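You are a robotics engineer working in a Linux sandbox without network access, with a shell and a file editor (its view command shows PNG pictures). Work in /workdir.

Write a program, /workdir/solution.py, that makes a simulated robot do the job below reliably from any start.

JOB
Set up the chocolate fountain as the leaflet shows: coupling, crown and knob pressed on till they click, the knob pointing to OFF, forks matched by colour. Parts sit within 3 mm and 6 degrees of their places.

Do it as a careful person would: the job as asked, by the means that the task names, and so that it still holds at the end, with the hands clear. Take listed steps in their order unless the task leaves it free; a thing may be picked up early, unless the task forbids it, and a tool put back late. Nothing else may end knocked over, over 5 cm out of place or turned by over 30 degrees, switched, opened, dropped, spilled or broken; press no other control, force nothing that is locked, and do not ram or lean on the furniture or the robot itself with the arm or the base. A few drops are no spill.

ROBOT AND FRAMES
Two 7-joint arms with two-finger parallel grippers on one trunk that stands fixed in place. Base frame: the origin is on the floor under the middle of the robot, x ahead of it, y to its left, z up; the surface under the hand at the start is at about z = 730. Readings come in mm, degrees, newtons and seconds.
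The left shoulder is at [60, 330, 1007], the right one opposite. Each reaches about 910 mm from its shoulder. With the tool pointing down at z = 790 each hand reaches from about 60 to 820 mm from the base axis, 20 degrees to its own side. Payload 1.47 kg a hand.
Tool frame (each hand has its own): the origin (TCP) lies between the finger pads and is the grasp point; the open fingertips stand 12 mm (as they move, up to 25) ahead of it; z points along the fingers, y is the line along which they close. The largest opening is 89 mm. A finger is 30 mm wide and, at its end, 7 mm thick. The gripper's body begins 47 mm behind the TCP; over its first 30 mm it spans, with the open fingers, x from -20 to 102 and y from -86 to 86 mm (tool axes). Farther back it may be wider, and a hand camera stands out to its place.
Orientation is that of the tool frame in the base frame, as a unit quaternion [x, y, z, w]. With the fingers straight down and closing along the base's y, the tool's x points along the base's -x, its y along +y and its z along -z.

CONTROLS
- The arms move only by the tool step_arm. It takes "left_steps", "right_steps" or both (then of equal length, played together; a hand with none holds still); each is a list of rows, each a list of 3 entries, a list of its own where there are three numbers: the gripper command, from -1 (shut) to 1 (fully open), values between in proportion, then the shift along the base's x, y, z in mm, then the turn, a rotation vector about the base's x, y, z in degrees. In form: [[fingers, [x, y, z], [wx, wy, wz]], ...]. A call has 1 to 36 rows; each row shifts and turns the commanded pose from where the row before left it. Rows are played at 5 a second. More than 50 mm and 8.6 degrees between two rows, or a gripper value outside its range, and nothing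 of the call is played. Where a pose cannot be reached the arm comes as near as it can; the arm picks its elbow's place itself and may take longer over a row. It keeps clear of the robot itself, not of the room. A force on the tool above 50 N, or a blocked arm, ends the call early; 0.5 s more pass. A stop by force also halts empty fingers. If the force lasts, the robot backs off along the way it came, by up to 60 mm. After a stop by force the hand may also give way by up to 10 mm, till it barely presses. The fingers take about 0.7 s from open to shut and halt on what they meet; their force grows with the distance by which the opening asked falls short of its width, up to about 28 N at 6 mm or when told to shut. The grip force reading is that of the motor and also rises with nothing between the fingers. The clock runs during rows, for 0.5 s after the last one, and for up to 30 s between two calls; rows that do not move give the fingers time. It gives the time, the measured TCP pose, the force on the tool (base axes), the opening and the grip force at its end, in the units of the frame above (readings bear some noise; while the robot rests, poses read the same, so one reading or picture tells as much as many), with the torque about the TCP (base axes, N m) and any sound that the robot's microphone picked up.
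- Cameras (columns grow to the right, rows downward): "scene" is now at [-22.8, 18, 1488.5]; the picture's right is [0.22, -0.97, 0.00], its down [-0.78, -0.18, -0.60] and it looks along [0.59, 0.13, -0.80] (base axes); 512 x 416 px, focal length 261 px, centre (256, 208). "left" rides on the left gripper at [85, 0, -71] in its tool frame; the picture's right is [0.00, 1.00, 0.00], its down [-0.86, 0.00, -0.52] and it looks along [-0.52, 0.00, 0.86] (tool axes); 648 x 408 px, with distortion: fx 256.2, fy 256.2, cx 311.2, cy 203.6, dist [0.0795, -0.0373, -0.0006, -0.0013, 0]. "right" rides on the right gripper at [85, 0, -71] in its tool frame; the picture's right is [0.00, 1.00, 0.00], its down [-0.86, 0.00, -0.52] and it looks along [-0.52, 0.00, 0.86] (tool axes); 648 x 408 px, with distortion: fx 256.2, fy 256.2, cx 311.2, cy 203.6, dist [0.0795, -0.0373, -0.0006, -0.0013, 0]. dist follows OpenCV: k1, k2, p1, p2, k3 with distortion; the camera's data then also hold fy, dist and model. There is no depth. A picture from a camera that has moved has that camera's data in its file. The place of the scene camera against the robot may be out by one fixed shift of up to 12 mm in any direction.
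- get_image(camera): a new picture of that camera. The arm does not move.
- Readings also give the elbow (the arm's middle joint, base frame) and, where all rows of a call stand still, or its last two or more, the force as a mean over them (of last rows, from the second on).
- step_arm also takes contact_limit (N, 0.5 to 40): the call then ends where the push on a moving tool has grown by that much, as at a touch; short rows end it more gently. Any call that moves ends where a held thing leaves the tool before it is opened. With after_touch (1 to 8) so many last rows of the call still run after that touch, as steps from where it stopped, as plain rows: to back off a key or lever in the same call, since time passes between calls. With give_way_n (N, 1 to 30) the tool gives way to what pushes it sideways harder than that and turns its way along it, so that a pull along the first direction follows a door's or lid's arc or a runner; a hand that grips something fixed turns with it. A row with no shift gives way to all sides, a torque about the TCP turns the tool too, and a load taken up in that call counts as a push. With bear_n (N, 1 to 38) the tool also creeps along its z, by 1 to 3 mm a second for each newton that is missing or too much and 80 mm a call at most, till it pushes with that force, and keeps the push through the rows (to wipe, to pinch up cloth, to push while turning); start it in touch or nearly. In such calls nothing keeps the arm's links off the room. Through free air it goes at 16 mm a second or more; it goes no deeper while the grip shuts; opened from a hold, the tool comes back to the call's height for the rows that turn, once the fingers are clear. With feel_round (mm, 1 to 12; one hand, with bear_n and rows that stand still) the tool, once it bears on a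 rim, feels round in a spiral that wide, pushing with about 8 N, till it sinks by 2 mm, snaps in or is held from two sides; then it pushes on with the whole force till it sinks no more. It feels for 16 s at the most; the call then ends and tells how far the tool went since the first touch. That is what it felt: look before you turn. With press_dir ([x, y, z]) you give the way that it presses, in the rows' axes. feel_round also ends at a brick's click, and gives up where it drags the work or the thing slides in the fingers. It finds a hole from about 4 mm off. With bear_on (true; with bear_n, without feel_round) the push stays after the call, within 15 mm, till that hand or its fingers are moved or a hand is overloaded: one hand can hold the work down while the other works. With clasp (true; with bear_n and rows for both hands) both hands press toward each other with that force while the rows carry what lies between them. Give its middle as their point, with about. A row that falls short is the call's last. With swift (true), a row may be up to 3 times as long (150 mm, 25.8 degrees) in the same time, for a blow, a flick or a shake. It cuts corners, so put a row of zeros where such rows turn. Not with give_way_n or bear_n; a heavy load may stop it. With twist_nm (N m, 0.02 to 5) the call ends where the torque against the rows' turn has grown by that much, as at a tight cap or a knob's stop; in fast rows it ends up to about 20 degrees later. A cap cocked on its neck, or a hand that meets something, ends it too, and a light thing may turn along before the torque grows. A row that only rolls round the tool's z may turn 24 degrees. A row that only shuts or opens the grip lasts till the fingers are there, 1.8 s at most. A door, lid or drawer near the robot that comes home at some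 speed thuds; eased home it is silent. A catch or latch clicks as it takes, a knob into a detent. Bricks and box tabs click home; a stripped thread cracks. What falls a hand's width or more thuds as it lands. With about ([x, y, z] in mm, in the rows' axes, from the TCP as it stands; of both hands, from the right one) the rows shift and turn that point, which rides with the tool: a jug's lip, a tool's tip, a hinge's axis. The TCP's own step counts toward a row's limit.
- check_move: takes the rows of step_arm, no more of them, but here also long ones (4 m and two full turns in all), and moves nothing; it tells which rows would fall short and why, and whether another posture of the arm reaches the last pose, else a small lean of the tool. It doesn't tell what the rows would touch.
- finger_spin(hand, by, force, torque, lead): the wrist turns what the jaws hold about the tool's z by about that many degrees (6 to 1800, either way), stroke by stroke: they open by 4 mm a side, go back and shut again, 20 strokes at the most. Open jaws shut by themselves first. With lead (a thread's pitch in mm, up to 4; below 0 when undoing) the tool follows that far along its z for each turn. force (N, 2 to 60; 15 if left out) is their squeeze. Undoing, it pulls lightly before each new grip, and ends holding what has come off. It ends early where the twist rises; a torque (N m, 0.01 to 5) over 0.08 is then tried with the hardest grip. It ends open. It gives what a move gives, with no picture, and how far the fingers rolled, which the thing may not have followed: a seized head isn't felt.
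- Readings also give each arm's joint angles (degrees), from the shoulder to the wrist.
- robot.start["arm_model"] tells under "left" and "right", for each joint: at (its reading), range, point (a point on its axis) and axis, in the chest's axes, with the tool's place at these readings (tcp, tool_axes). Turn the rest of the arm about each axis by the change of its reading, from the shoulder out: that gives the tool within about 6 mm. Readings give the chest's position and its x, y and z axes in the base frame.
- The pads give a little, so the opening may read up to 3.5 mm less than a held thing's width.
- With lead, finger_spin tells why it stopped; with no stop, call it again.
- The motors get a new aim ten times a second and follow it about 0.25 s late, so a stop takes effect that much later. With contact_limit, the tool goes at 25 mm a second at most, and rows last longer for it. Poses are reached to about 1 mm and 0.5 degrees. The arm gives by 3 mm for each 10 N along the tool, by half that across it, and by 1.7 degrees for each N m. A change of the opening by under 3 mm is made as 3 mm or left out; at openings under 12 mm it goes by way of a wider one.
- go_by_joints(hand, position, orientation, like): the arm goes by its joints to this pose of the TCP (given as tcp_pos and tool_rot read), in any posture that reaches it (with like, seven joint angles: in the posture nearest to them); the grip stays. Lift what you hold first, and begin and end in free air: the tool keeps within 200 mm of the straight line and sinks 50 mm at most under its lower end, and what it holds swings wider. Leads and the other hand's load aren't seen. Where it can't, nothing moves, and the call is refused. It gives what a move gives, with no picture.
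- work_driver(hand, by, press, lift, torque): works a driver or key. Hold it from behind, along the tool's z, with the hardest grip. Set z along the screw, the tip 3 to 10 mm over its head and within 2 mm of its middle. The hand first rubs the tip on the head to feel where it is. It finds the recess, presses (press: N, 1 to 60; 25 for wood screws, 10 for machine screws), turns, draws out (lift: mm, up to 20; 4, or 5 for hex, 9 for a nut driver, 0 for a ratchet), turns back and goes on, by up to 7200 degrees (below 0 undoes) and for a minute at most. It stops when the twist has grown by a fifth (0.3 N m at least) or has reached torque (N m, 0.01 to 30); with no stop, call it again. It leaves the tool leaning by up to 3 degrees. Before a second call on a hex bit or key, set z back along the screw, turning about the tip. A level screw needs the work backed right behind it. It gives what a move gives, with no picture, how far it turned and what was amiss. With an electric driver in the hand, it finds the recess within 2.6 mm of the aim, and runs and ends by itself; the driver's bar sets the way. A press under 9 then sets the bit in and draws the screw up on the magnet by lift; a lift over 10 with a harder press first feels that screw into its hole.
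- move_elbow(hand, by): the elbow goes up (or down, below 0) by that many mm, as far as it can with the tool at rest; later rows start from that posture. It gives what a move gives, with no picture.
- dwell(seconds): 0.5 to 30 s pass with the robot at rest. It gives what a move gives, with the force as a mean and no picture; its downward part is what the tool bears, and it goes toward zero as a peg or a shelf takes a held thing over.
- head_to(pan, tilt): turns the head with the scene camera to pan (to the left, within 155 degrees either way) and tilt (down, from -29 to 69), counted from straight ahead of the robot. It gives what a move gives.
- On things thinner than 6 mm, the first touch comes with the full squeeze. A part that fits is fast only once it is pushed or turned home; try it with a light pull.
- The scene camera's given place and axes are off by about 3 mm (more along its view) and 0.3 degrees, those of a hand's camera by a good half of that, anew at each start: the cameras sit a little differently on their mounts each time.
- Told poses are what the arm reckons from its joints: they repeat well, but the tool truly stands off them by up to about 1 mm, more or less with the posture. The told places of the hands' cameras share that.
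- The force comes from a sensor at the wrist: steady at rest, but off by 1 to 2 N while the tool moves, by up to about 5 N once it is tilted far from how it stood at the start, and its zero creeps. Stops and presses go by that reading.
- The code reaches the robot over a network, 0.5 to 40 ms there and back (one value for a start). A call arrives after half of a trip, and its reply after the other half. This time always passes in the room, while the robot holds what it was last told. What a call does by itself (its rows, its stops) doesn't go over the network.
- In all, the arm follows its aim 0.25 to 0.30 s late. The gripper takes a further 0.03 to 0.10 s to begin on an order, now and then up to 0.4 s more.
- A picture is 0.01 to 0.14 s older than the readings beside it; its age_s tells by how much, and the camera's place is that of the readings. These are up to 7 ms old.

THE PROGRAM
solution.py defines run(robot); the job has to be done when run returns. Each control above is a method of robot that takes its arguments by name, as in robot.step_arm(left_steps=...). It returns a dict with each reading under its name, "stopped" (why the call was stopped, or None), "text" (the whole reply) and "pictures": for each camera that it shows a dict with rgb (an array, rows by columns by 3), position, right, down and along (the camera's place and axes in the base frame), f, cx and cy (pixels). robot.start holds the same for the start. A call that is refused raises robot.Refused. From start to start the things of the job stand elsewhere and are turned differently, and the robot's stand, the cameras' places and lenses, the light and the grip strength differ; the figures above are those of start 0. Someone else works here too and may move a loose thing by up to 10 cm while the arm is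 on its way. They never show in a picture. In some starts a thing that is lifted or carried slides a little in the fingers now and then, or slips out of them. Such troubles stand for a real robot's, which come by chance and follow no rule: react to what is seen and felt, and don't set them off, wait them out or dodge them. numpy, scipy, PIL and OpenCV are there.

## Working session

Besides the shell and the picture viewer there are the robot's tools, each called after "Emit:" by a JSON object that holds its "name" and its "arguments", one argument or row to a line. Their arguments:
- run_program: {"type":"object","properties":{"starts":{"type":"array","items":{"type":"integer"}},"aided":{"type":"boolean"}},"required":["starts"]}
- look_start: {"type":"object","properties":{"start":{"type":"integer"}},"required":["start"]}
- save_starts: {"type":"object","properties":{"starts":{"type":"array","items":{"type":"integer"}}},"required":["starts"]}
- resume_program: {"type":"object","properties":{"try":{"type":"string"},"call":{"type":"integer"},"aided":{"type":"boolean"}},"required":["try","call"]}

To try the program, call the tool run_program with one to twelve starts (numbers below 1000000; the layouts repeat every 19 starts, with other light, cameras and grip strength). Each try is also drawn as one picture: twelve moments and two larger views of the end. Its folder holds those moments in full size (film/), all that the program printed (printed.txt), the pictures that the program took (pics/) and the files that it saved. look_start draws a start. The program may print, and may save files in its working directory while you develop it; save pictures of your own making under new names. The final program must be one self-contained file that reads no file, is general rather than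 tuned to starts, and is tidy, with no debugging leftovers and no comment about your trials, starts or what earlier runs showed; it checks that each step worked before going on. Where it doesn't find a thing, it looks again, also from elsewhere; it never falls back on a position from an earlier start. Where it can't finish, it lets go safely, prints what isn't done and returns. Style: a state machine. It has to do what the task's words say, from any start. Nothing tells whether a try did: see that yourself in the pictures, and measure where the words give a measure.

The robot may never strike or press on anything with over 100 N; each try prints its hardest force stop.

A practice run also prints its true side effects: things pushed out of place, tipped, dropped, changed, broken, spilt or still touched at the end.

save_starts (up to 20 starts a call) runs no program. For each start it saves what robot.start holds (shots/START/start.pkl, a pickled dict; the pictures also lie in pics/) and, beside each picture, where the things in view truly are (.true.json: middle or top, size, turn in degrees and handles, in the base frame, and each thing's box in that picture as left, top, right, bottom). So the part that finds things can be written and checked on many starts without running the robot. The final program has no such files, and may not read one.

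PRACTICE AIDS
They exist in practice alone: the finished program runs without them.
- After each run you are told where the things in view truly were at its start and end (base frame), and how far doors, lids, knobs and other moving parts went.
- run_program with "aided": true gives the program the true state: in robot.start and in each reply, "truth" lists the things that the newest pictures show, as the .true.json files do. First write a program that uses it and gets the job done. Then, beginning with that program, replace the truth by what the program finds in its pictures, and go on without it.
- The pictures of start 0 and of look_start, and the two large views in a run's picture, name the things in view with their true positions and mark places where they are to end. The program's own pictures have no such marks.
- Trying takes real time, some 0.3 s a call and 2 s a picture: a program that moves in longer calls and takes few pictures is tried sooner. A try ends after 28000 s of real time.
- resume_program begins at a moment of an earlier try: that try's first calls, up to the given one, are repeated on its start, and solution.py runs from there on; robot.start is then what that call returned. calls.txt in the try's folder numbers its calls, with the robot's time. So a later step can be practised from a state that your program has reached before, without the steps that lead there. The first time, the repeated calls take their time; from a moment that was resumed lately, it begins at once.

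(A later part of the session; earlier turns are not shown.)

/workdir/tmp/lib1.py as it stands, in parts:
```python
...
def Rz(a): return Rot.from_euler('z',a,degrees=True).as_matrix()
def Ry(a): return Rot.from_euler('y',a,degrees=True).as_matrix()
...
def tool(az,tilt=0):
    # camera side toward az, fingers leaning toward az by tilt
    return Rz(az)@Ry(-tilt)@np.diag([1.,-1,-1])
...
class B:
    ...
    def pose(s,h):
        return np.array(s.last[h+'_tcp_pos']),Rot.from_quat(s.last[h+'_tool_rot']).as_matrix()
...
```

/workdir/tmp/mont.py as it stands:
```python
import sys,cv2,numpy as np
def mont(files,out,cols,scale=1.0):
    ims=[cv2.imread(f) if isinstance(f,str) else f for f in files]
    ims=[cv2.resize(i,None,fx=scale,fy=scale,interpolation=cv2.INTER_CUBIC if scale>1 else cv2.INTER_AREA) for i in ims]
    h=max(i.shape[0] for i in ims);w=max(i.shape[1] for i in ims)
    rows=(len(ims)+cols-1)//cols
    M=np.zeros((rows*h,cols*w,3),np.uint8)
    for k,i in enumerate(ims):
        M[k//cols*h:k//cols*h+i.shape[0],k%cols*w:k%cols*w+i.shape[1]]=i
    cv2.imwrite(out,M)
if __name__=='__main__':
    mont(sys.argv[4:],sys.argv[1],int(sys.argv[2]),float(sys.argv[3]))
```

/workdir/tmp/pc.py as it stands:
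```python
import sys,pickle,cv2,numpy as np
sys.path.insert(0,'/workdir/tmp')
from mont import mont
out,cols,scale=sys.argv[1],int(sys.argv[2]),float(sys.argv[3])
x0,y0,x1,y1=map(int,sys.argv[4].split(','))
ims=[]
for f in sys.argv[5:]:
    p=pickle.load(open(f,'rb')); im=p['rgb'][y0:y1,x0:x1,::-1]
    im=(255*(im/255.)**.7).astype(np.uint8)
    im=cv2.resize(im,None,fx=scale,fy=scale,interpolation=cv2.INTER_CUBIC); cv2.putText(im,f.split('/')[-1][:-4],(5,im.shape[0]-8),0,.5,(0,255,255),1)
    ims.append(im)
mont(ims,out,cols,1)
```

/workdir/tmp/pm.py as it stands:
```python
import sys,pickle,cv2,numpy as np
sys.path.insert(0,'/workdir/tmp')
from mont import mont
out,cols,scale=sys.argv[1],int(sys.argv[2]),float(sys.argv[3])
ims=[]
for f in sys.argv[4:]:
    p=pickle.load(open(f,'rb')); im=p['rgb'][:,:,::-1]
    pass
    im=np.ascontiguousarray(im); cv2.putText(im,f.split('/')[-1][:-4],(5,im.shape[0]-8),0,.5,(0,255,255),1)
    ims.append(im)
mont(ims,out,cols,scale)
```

```bash
cd /workdir; grep -h -A1 -E '"(tier board|basin board|fountain leaflet)"' /dev/null; python3 - <<'E'
import pickle,glob
seen={}
for f in glob.glob('/workdir/runs/00[5-7]*/*.pkl'):
    for t in pickle.load(open(f,'rb'))['truth'] or []:
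        if 'board' in t['name'] or 'leaflet' in t['name']: seen[(f.split('/')[3],t['name'])]=t
for k in sorted(seen): print(k[0],seen[k])
E
cd runs/007_start14; python3 ../../tmp/pm.py ../../tmp/a.png 3 1 sv*.pkl; python3 ../../tmp/pm.py ../../tmp/b.png 3 1 bas*.pkl ras*.pkl mar*.pkl
```

```text
005_start19 {'name': 'fountain leaflet', 'centre': [822.0, 173.0, 863.0], 'size': [420.0, 193.0, 265.0], 'yaw': -91.0, 'tilt': 0, 'foot_top_z': [730.0, 995.0]}
005_start19 {'name': 'tier board', 'centre': [550.0, -145.0, 741.0], 'size': [260.0, 310.0, 23.0], 'yaw': -90.0, 'tilt': 0, 'foot_top_z': [730.0, 753.0]}
006_start0 {'name': 'basin board', 'centre': [550.0, 470.0, 755.0], 'size': [250.0, 310.0, 50.0], 'yaw': -90.0, 'tilt': 0, 'foot_top_z': [730.0, 780.0]}
006_start0 {'name': 'tier board', 'centre': [550.0, -145.0, 741.0], 'size': [260.0, 310.0, 23.0], 'yaw': -90.0, 'tilt': 0, 'foot_top_z': [730.0, 753.0]}
006_start1 {'name': 'basin board', 'centre': [550.0, 420.0, 755.0], 'size': [250.0, 310.0, 50.0], 'yaw': -90.0, 'tilt': 0, 'foot_top_z': [730.0, 780.0]}
006_start1 {'name': 'tier board', 'centre': [550.0, -195.0, 741.0], 'size': [260.0, 310.0, 23.0], 'yaw': -90.0, 'tilt': 0, 'foot_top_z': [730.0, 753.0]}
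006_start10 {'name': 'basin board', 'centre': [550.0, 370.0, 755.0], 'size': [250.0, 310.0, 50.0], 'yaw': -90.0, 'tilt': 0, 'foot_top_z': [730.0, 780.0]}
006_start10 {'name': 'tier board', 'centre': [550.0, -245.0, 741.0], 'size': [260.0, 310.0, 23.0], 'yaw': -90.0, 'tilt': 0, 'foot_top_z': [730.0, 753.0]}
006_start11 {'name': 'basin board', 'centre': [600.0, 420.0, 755.0], 'size': [250.0, 310.0, 50.0], 'yaw': -90.0, 'tilt': 0, 'foot_top_z': [730.0, 780.0]}
006_start11 {'name': 'fountain leaflet', 'centre': [872.0, 115.0, 863.0], 'size': [420.0, 193.0, 265.0], 'yaw': -90.0, 'tilt': 0, 'foot_top_z': [730.0, 995.0]}
006_start11 {'name': 'tier board', 'centre': [600.0, -195.0, 741.0], 'size': [260.0, 310.0, 23.0], 'yaw': -90.0, 'tilt': 0, 'foot_top_z': [730.0, 753.0]}
006_start2 {'name': 'basin board', 'centre': [600.0, 420.0, 755.0], 'size': [250.0, 310.0, 50.0], 'yaw': -90.0, 'tilt': 0, 'foot_top_z': [730.0, 780.0]}
006_start2 {'name': 'tier board', 'centre': [590.0, -193.0, 741.0], 'size': [260.0, 310.0, 23.0], 'yaw': -89.0, 'tilt': 0, 'foot_top_z': [730.0, 753.0]}
006_start3 {'name': 'tier board', 'centre': [550.0, -245.0, 741.0], 'size': [260.0, 310.0, 23.0], 'yaw': -90.0, 'tilt': 0, 'foot_top_z': [730.0, 753.0]}
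006_start5 {'name': 'basin board', 'centre': [649.0, 381.0, 755.0], 'size': [250.0, 310.0, 50.0], 'yaw': -89.0, 'tilt': 0, 'foot_top_z': [730.0, 780.0]}
006_start5 {'name': 'tier board', 'centre': [650.0, -245.0, 741.0], 'size': [260.0, 310.0, 23.0], 'yaw': -90.0, 'tilt': 0, 'foot_top_z': [730.0, 753.0]}
006_start6 {'name': 'basin board', 'centre': [550.0, 370.0, 755.0], 'size': [250.0, 310.0, 50.0], 'yaw': -90.0, 'tilt': 0, 'foot_top_z': [730.0, 780.0]}
006_start6 {'name': 'tier board', 'centre': [550.0, -245.0, 741.0], 'size': [260.0, 310.0, 23.0], 'yaw': -90.0, 'tilt': 0, 'foot_top_z': [730.0, 753.0]}
006_start7 {'name': 'basin board', 'centre': [550.0, 370.0, 755.0], 'size': [250.0, 310.0, 50.0], 'yaw': -89.0, 'tilt': 0, 'foot_top_z': [730.0, 780.0]}
006_start7 {'name': 'tier board', 'centre': [550.0, -245.0, 741.0], 'size': [260.0, 310.0, 23.0], 'yaw': -90.0, 'tilt': 0, 'foot_top_z': [730.0, 753.0]}
007_start12 {'name': 'basin board', 'centre': [550.0, 470.0, 755.0], 'size': [250.0, 310.0, 50.0], 'yaw': -90.0, 'tilt': 0, 'foot_top_z': [730.0, 780.0]}
007_start12 {'name': 'fountain leaflet', 'centre': [822.0, 165.0, 863.0], 'size': [420.0, 193.0, 265.0], 'yaw': -90.0, 'tilt': 0, 'foot_top_z': [730.0, 995.0]}
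007_start12 {'name': 'tier board', 'centre': [550.0, -145.0, 741.0], 'size': [260.0, 310.0, 23.0], 'yaw': -90.0, 'tilt': 0, 'foot_top_z': [730.0, 753.0]}
007_start13 {'name': 'basin board', 'centre': [600.0, 370.0, 755.0], 'size': [250.0, 310.0, 50.0], 'yaw': -90.0, 'tilt': 0, 'foot_top_z': [730.0, 780.0]}
007_start13 {'name': 'fountain leaflet', 'centre': [870.0, 36.0, 863.0], 'size': [420.0, 193.0, 265.0], 'yaw': -90.0, 'tilt': 0, 'foot_top_z': [730.0, 995.0]}
007_start13 {'name': 'tier board', 'centre': [600.0, -245.0, 741.0], 'size': [260.0, 310.0, 23.0], 'yaw': -90.0, 'tilt': 0, 'foot_top_z': [730.0, 753.0]}
007_start14 {'name': 'basin board', 'centre': [599.0, 529.0, 755.0], 'size': [250.0, 310.0, 50.0], 'yaw': -90.0, 'tilt': 0, 'foot_top_z': [730.0, 780.0]}
007_start14 {'name': 'fountain leaflet', 'centre': [871.0, 195.0, 863.0], 'size': [420.0, 193.0, 265.0], 'yaw': -90.0, 'tilt': 0, 'foot_top_z': [730.0, 995.0]}
007_start14 {'name': 'tier board', 'centre': [600.0, -95.0, 741.0], 'size': [260.0, 310.0, 23.0], 'yaw': -90.0, 'tilt': 0, 'foot_top_z': [730.0, 753.0]}
007_start17 {'name': 'basin board', 'centre': [550.0, 470.0, 755.0], 'size': [250.0, 310.0, 50.0], 'yaw': -90.0, 'tilt': 0, 'foot_top_z': [730.0, 780.0]}
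007_start17 {'name': 'fountain leaflet', 'centre': [818.0, 133.0, 863.0], 'size': [420.0, 193.0, 265.0], 'yaw': -90.0, 'tilt': 0, 'foot_top_z': [730.0, 995.0]}
007_start17 {'name': 'tier board', 'centre': [550.0, -145.0, 741.0], 'size': [260.0, 310.0, 23.0], 'yaw': -90.0, 'tilt': 0, 'foot_top_z': [730.0, 753.0]}
007_start18 {'name': 'basin board', 'centre': [450.0, 470.0, 755.0], 'size': [250.0, 310.0, 50.0], 'yaw': -90.0, 'tilt': 0, 'foot_top_z': [730.0, 780.0]}
007_start18 {'name': 'fountain leaflet', 'centre': [719.0, 146.0, 863.0], 'size': [420.0, 193.0, 265.0], 'yaw': -90.0, 'tilt': 0, 'foot_top_z': [730.0, 995.0]}
007_start18 {'name': 'tier board', 'centre': [450.0, -145.0, 741.0], 'size': [260.0, 310.0, 23.0], 'yaw': -90.0, 'tilt': 0, 'foot_top_z': [730.0, 753.0]}
```

View /workdir/tmp/a.png

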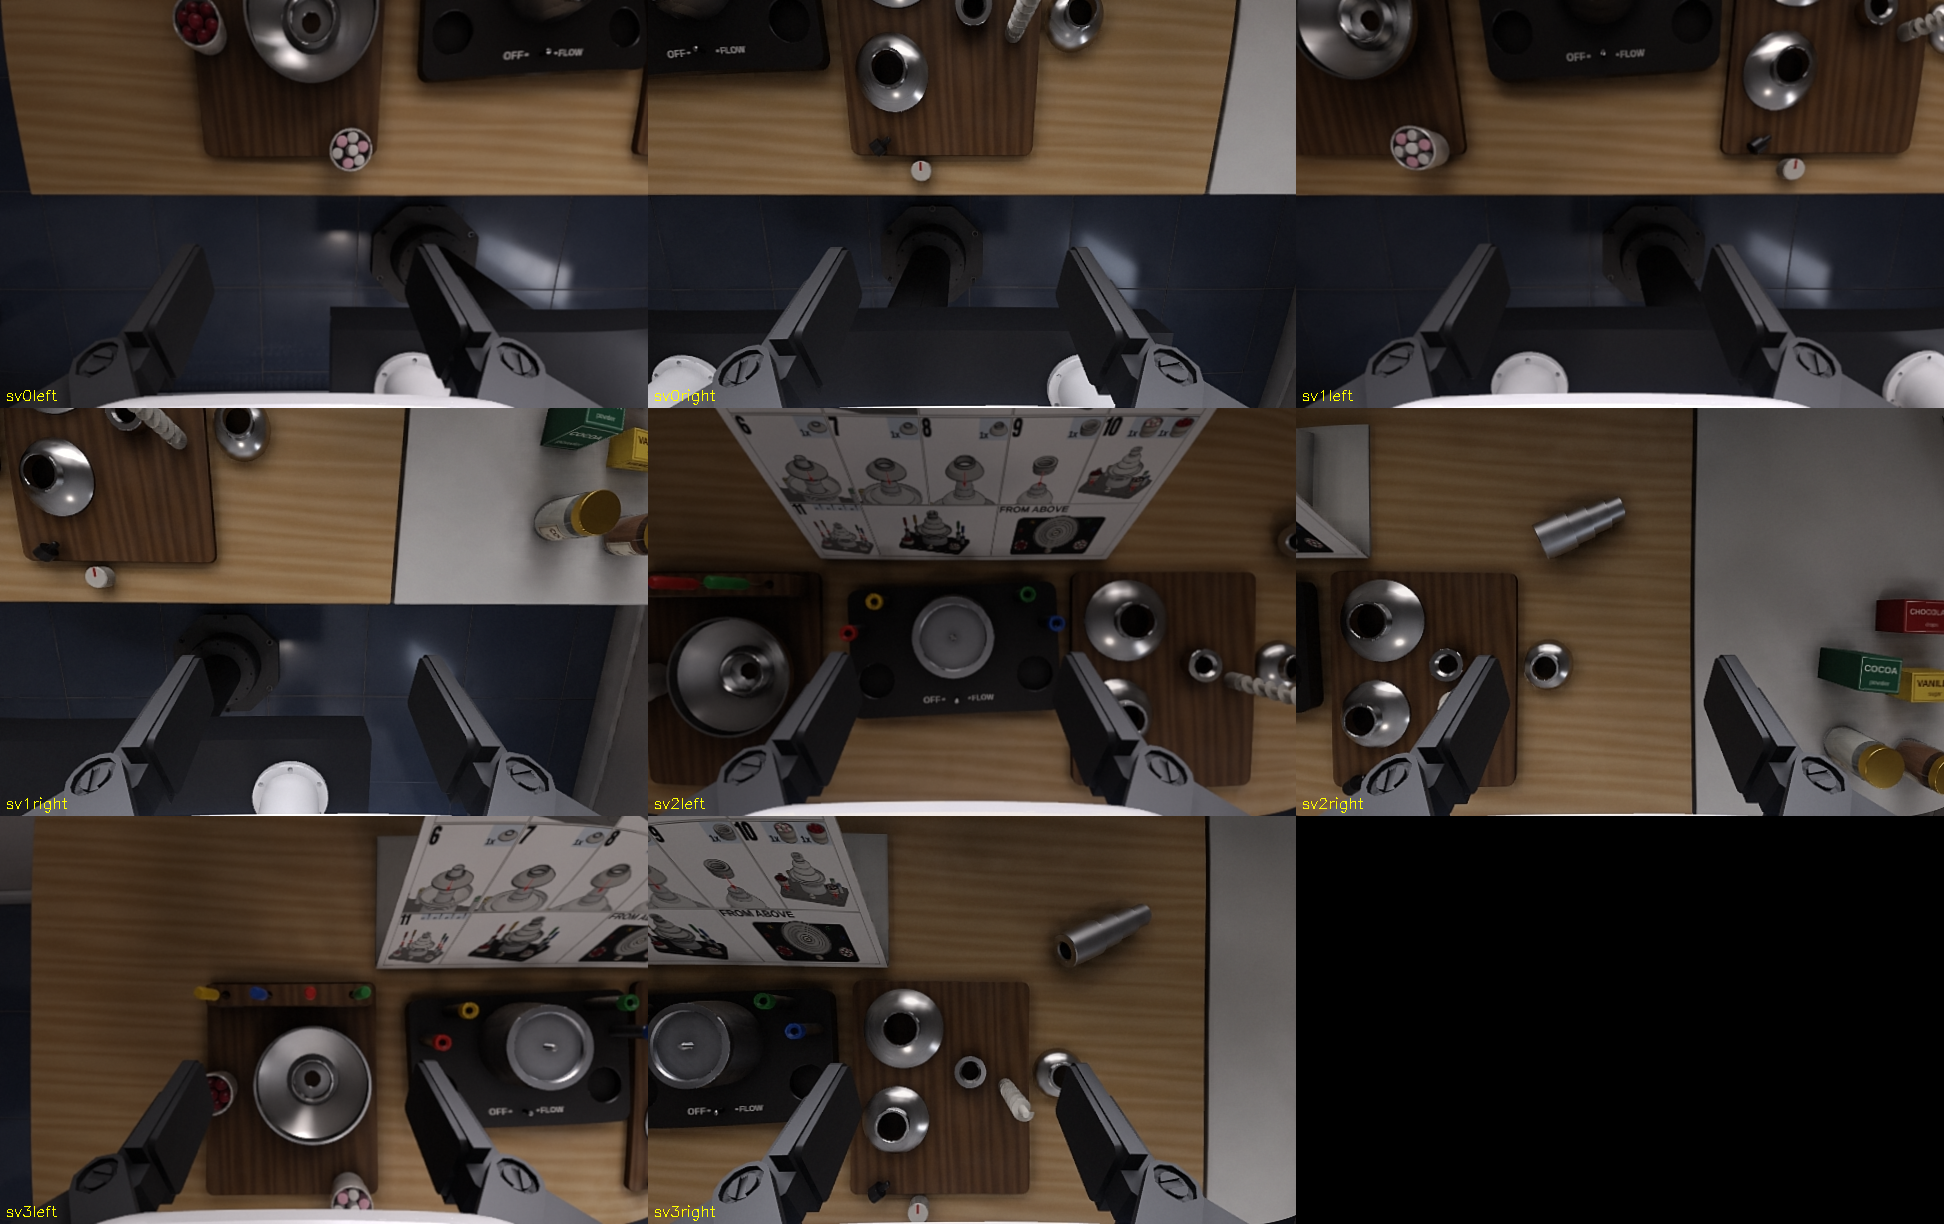

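View /workdir/tmp/b.png

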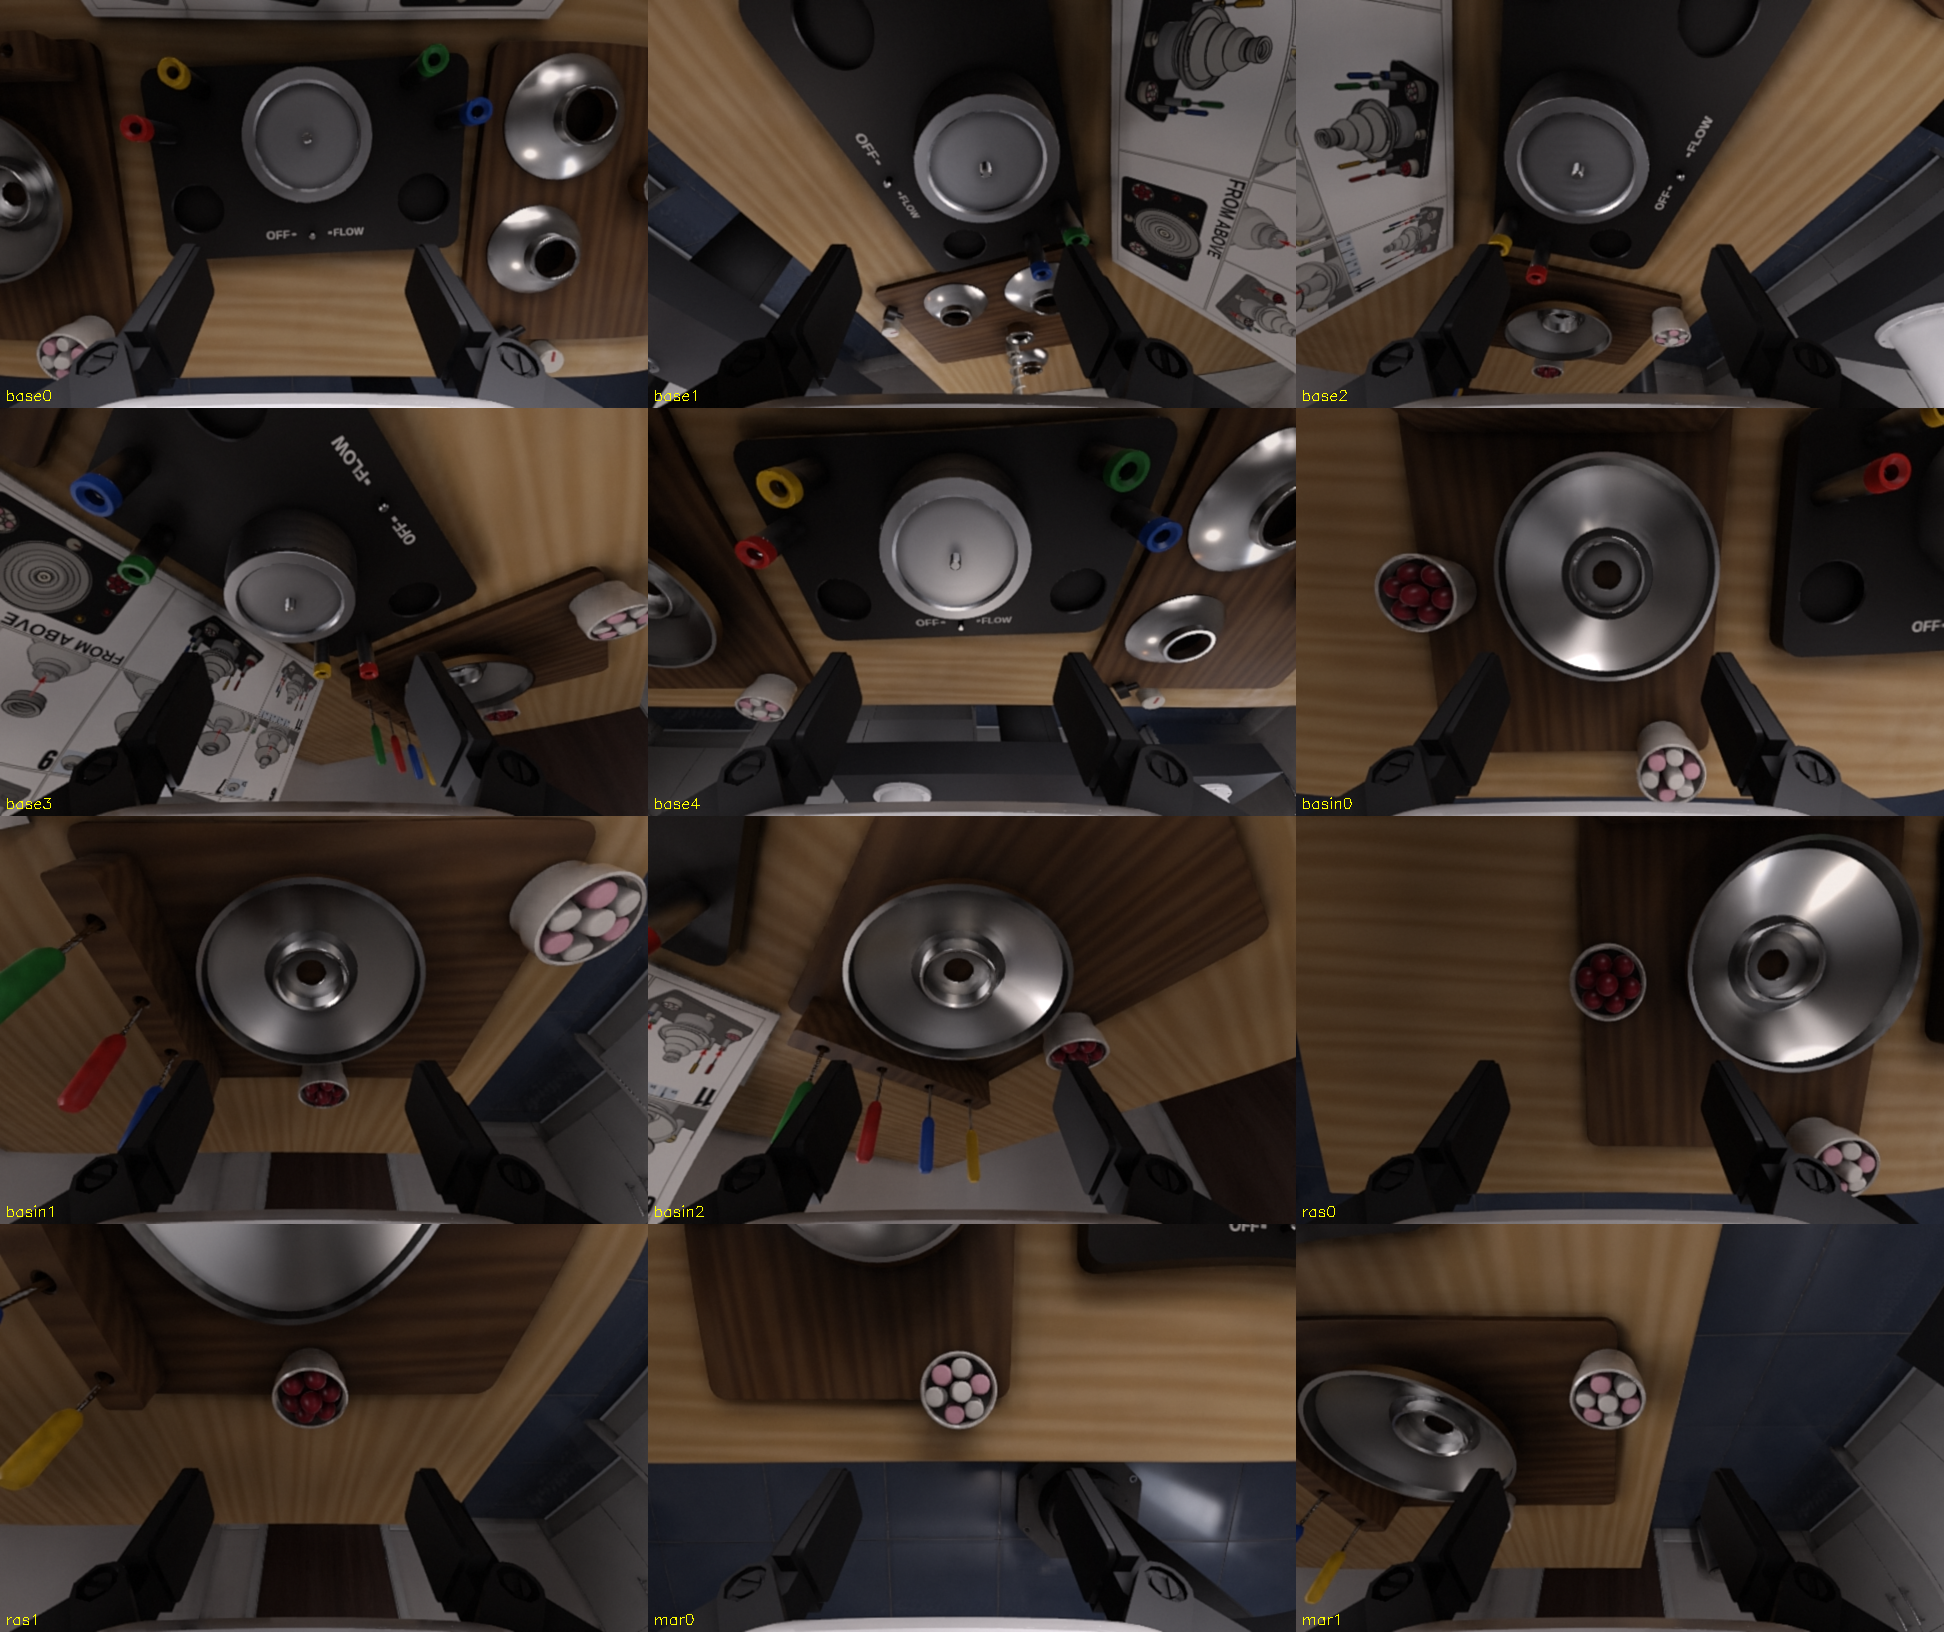

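```bash
cd /workdir
python3 tmp/pc.py tmp/a.png 3 2.4 181,50,441,290 runs/007_start{12,17}/basin{0,1,2}.pkl;  python3 tmp/pc.py tmp/b.png 3 4 231,90,391,230 runs/007_start{12,17}/base{0,1,3}.pkl
```

```text
(no output)
```

View /workdir/tmp/a.png

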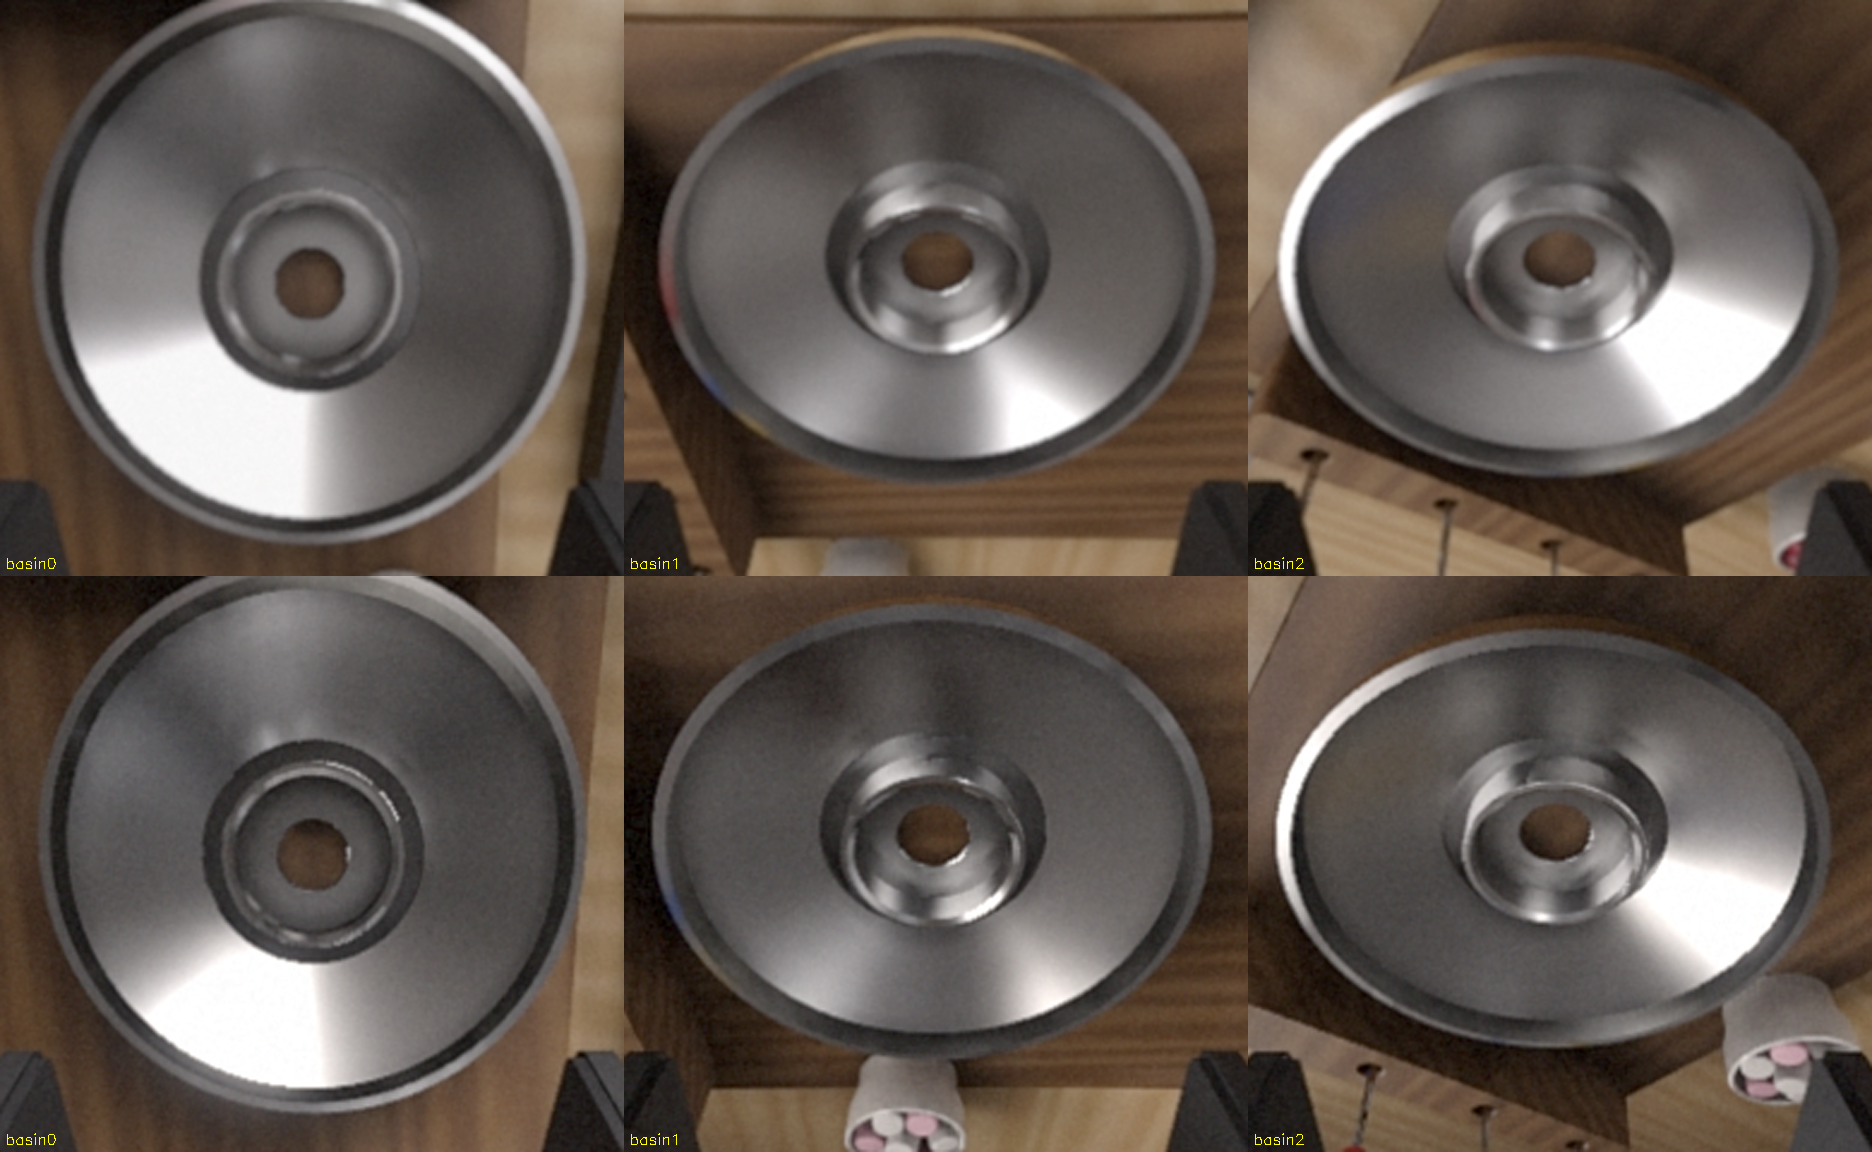

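```bash
cd /workdir && ls && ls tmp runs && cat tmp/lib1.py
```

```text
pics
runs
shots
solution.py
start0
tmp
runs:
002_start0
003_start19
004_start19
005_start19
006_start0
006_start1
006_start10
006_start11
006_start2
006_start3
006_start4
006_start5
006_start6
006_start7
006_start8
006_start9
007_start12
007_start13
007_start14
007_start15
007_start16
007_start17
007_start18

tmp:
a.png
b.png
lib0.py
lib1.py
mont.py
pc.py
pm.py
import numpy as np, cv2, pickle, time
from scipy.spatial.transform import Rotation as Rot
CAM=np.array([85,0,-71.])
def Rz(a): return Rot.from_euler('z',a,degrees=True).as_matrix()
def Ry(a): return Rot.from_euler('y',a,degrees=True).as_matrix()
def Rx(a): return Rot.from_euler('x',a,degrees=True).as_matrix()
def tool(az,tilt=0):
    # camera side toward az, fingers leaning toward az by tilt
    return Rz(az)@Ry(-tilt)@np.diag([1.,-1,-1])
SH={'left':np.array([60,330,1007.]),'right':np.array([60,-330,1007.])}
class B:
    verbose=True
    def __init__(s,robot):
        s.r=robot; s.last=robot.start; s.g={'left':1.,'right':1.}; s.n=0
        s.cmd={h:s.pose(h) for h in s.g}
    def pose(s,h):
        return np.array(s.last[h+'_tcp_pos']),Rot.from_quat(s.last[h+'_tool_rot']).as_matrix()
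    def extra(s):
        return [l for l in s.last['text'].split('\n') if not l.startswith(('left_','right_','time','chest','head','left joints','right joints'))]
    def rep(s,h,tag=''):
        p,R=s.cmd[h]; p1,R1=s.pose(h)
        if s.verbose: print(f"{s.last['time']:.1f}",tag,h,np.round(p,1),'err',np.round(p1-p,1),np.round(Rot.from_matrix(R1@R.T).as_rotvec(degrees=True),1),s.last['stopped'],np.round(s.last[h+'_joint angles']).astype(int).tolist(),'F',s.last[h+'_wrist_force'],'op',s.last[h+'_opening'],s.last[h+'_gripper_force'],s.extra())
    def move(s,h,p=None,R=None,step=45,hold=0,**k):
        p0,R0=s.pose(h)
        if R is None: R=s.cmd[h][1]
        if p is None: p=s.cmd[h][0]
        p=np.array(p,float)
        d=p-p0; w=Rot.from_matrix(R@R0.T).as_rotvec(degrees=True)
        n=int(max(1,np.ceil(np.linalg.norm(d)/step),np.ceil(np.linalg.norm(w)/8)))
        rows=[[s.g[h],list(map(float,d/n)),list(map(float,w/n))]]*n+[[s.g[h],[0,0,0],[0,0,0]]]*hold
        while rows:
            s.last=s.r.step_arm(**{h+'_steps':rows[:36]},**k); rows=rows[36:]
        s.cmd[h]=(p,R); s.rep(h)
        if s.last['stopped'] or np.linalg.norm(s.pose(h)[0]-p)>10: s.cmd[h]=s.pose(h)
        return s.last
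    def by(s,h,d,**k): return s.move(h,s.cmd[h][0]+d,**k)
    def grip(s,h,mm):
        s.g[h]=float(np.clip(mm/44.5-1,-1,1))
        s.last=s.r.step_arm(**{h+'_steps':[[s.g[h],[0,0,0],[0,0,0]]]*2}); s.rep(h,'grip')
    def joints(s,h,p,R,like=None):
        k={} if like is None else dict(like=list(map(float,like)))
        s.last=s.r.go_by_joints(hand=h,position=list(map(float,p)),orientation=Rot.from_matrix(R).as_quat().tolist(),**k)
        s.cmd[h]=(np.array(p,float),R); s.rep(h,'J')
    def snap(s,c,name):
        r=s.r.get_image(camera=c); p=r['pictures'][c]
        pickle.dump(dict(p,cam=c,truth=r.get('truth'),read={k:v for k,v in s.last.items() if k!='pictures'}),open(f'{name}.pkl','wb'))
        return p
    def view(s,h,name,target,dist,elev,az=0,off=8):
        # camera on the az side of the target, looking back at it from the given elevation
        d=-np.array([np.cos(np.radians(elev))*np.cos(np.radians(az)),np.cos(np.radians(elev))*np.sin(np.radians(az)),np.sin(np.radians(elev))])
        R=tool(az,elev-58.8-off)
        s.move(h,np.array(target)-d*dist-R@CAM,R,hold=2); s.snap(h,name)
def tip(o): return 12+np.sqrt(55**2-(o/2-8.98)**2)-42.04
```

```bash
cd /workdir && cat tmp/pm.py tmp/pc.py tmp/mont.py && ls shots/0 shots/0/pics && cat shots/0/pics/000_scene.true.json | head -c 6000
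```

```text
import sys,pickle,cv2,numpy as np
sys.path.insert(0,'/workdir/tmp')
from mont import mont
out,cols,scale=sys.argv[1],int(sys.argv[2]),float(sys.argv[3])
ims=[]
for f in sys.argv[4:]:
    p=pickle.load(open(f,'rb')); im=p['rgb'][:,:,::-1]
    pass
    im=np.ascontiguousarray(im); cv2.putText(im,f.split('/')[-1][:-4],(5,im.shape[0]-8),0,.5,(0,255,255),1)
    ims.append(im)
mont(ims,out,cols,scale)
import sys,pickle,cv2,numpy as np
sys.path.insert(0,'/workdir/tmp')
from mont import mont
out,cols,scale=sys.argv[1],int(sys.argv[2]),float(sys.argv[3])
x0,y0,x1,y1=map(int,sys.argv[4].split(','))
ims=[]
for f in sys.argv[5:]:
    p=pickle.load(open(f,'rb')); im=p['rgb'][y0:y1,x0:x1,::-1]
    im=(255*(im/255.)**.7).astype(np.uint8)
    im=cv2.resize(im,None,fx=scale,fy=scale,interpolation=cv2.INTER_CUBIC); cv2.putText(im,f.split('/')[-1][:-4],(5,im.shape[0]-8),0,.5,(0,255,255),1)
    ims.append(im)
mont(ims,out,cols,1)
import sys,cv2,numpy as np
def mont(files,out,cols,scale=1.0):
    ims=[cv2.imread(f) if isinstance(f,str) else f for f in files]
    ims=[cv2.resize(i,None,fx=scale,fy=scale,interpolation=cv2.INTER_CUBIC if scale>1 else cv2.INTER_AREA) for i in ims]
    h=max(i.shape[0] for i in ims);w=max(i.shape[1] for i in ims)
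    rows=(len(ims)+cols-1)//cols
    M=np.zeros((rows*h,cols*w,3),np.uint8)
    for k,i in enumerate(ims):
        M[k//cols*h:k//cols*h+i.shape[0],k%cols*w:k%cols*w+i.shape[1]]=i
    cv2.imwrite(out,M)
if __name__=='__main__':
    mont(sys.argv[4:],sys.argv[1],int(sys.argv[2]),float(sys.argv[3]))
shots/0:
pics
start.pkl

shots/0/pics:
000_left.json
000_left.png
000_left.true.json
000_right.json
000_right.png
000_right.true.json
000_scene.json
000_scene.png
000_scene.true.json
{"time_s": 0.0, "things": [{"name": "fountain base", "centre": [556.0, 160.0, 766.0], "size": [300.0, 185.0, 72.0], "yaw": -95.0, "tilt": 0, "foot_top_z": [730.0, 802.0], "box": [206, 167, 299, 232]}, {"name": "fountain basin", "centre": [562.0, 440.0, 759.0], "size": [156.0, 156.0, 39.0], "yaw": -90.0, "tilt": 0, "foot_top_z": [740.0, 779.0], "box": [158, 164, 201, 197]}, {"name": "fountain auger", "centre": [550.0, -240.0, 796.0], "size": [22.0, 22.0, 112.0], "yaw": -90.0, "tilt": 0, "foot_top_z": [740.0, 852.0], "box": [364, 203, 382, 225]}, {"name": "fountain tower", "centre": [671.0, -303.0, 793.0], "size": [50.0, 50.0, 125.0], "yaw": -28.0, "tilt": 0, "foot_top_z": [730.0, 855.0], "box": [382, 190, 398, 206]}, {"name": "large tier", "centre": [635.0, -90.0, 753.0], "size": [116.0, 116.0, 26.0], "yaw": -90.0, "tilt": 0, "foot_top_z": [740.0, 766.0], "box": [309, 184, 341, 209]}, {"name": "middle tier", "centre": [502.0, -80.0, 753.0], "size": [96.0, 96.0, 26.0], "yaw": -90.0, "tilt": 0, "foot_top_z": [740.0, 766.0], "box": [304, 213, 333, 237]}, {"name": "small tier", "centre": [399.0, -293.0, 749.0], "size": [76.0, 76.0, 26.0], "yaw": -69.0, "tilt": 9, "foot_top_z": [728.0, 770.0], "box": [373, 254, 398, 279]}, {"name": "cup of raspberries", "centre": [425.0, 610.0, 758.0], "size": [55.0, 55.0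, 43.0], "yaw": -101.0, "tilt": 19, "foot_top_z": [727.0, 788.0], "box": [110, 194, 130, 211]}, {"name": "cup of marshmallows", "centre": [373.0, 352.0, 756.0], "size": [55.0, 55.0, 43.0], "yaw": -120.0, "tilt": 15, "foot_top_z": [726.0, 787.0], "box": [173, 220, 192, 238]}, {"name": "fondue fork", "centre": [679.0, 442.0, 801.0], "size": [12.0, 12.0, 121.0], "yaw": -90.0, "tilt": 3, "foot_top_z": [740.0, 861.0]}, {"name": "fondue fork", "centre": [679.0, 554.0, 801.0], "size": [12.0, 12.0, 121.0], "yaw": -90.0, "tilt": 3, "foot_top_z": [740.0, 861.0], "box": [157, 136, 165, 153]}, {"name": "fondue fork", "centre": [679.0, 386.0, 801.0], "size": [12.0, 12.0, 121.0], "yaw": -90.0, "tilt": 3, "foot_top_z": [740.0, 861.0]}, {"name": "fondue fork", "centre": [679.0, 498.0, 801.0], "size": [12.0, 12.0, 121.0], "yaw": -90.0, "tilt": 3, "foot_top_z": [740.0, 861.0], "box": [171, 138, 178, 155]}, {"name": "drive coupling", "centre": [357.0, -70.0, 740.0], "size": [21.0, 21.0, 28.0], "yaw": 91.0, "tilt": 90, "foot_top_z": [730.0, 751.0], "box": [307, 257, 315, 268]}, {"name": "fountain crown", "centre": [518.0, -183.0, 749.0], "size": [45.0, 45.0, 18.0], "yaw": -161.0, "tilt": 0, "foot_top_z": [740.0, 758.0], "box": [344, 219, 358, 232]}, {"name": "control knob", "centre": [439.0, -167.0, 749.0], "size": [29.0, 29.0, 18.0], "yaw": 81.0, "tilt": 0, "foot_top_z": [740.0, 758.0], "box": [340, 240, 350, 250]}]}
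```

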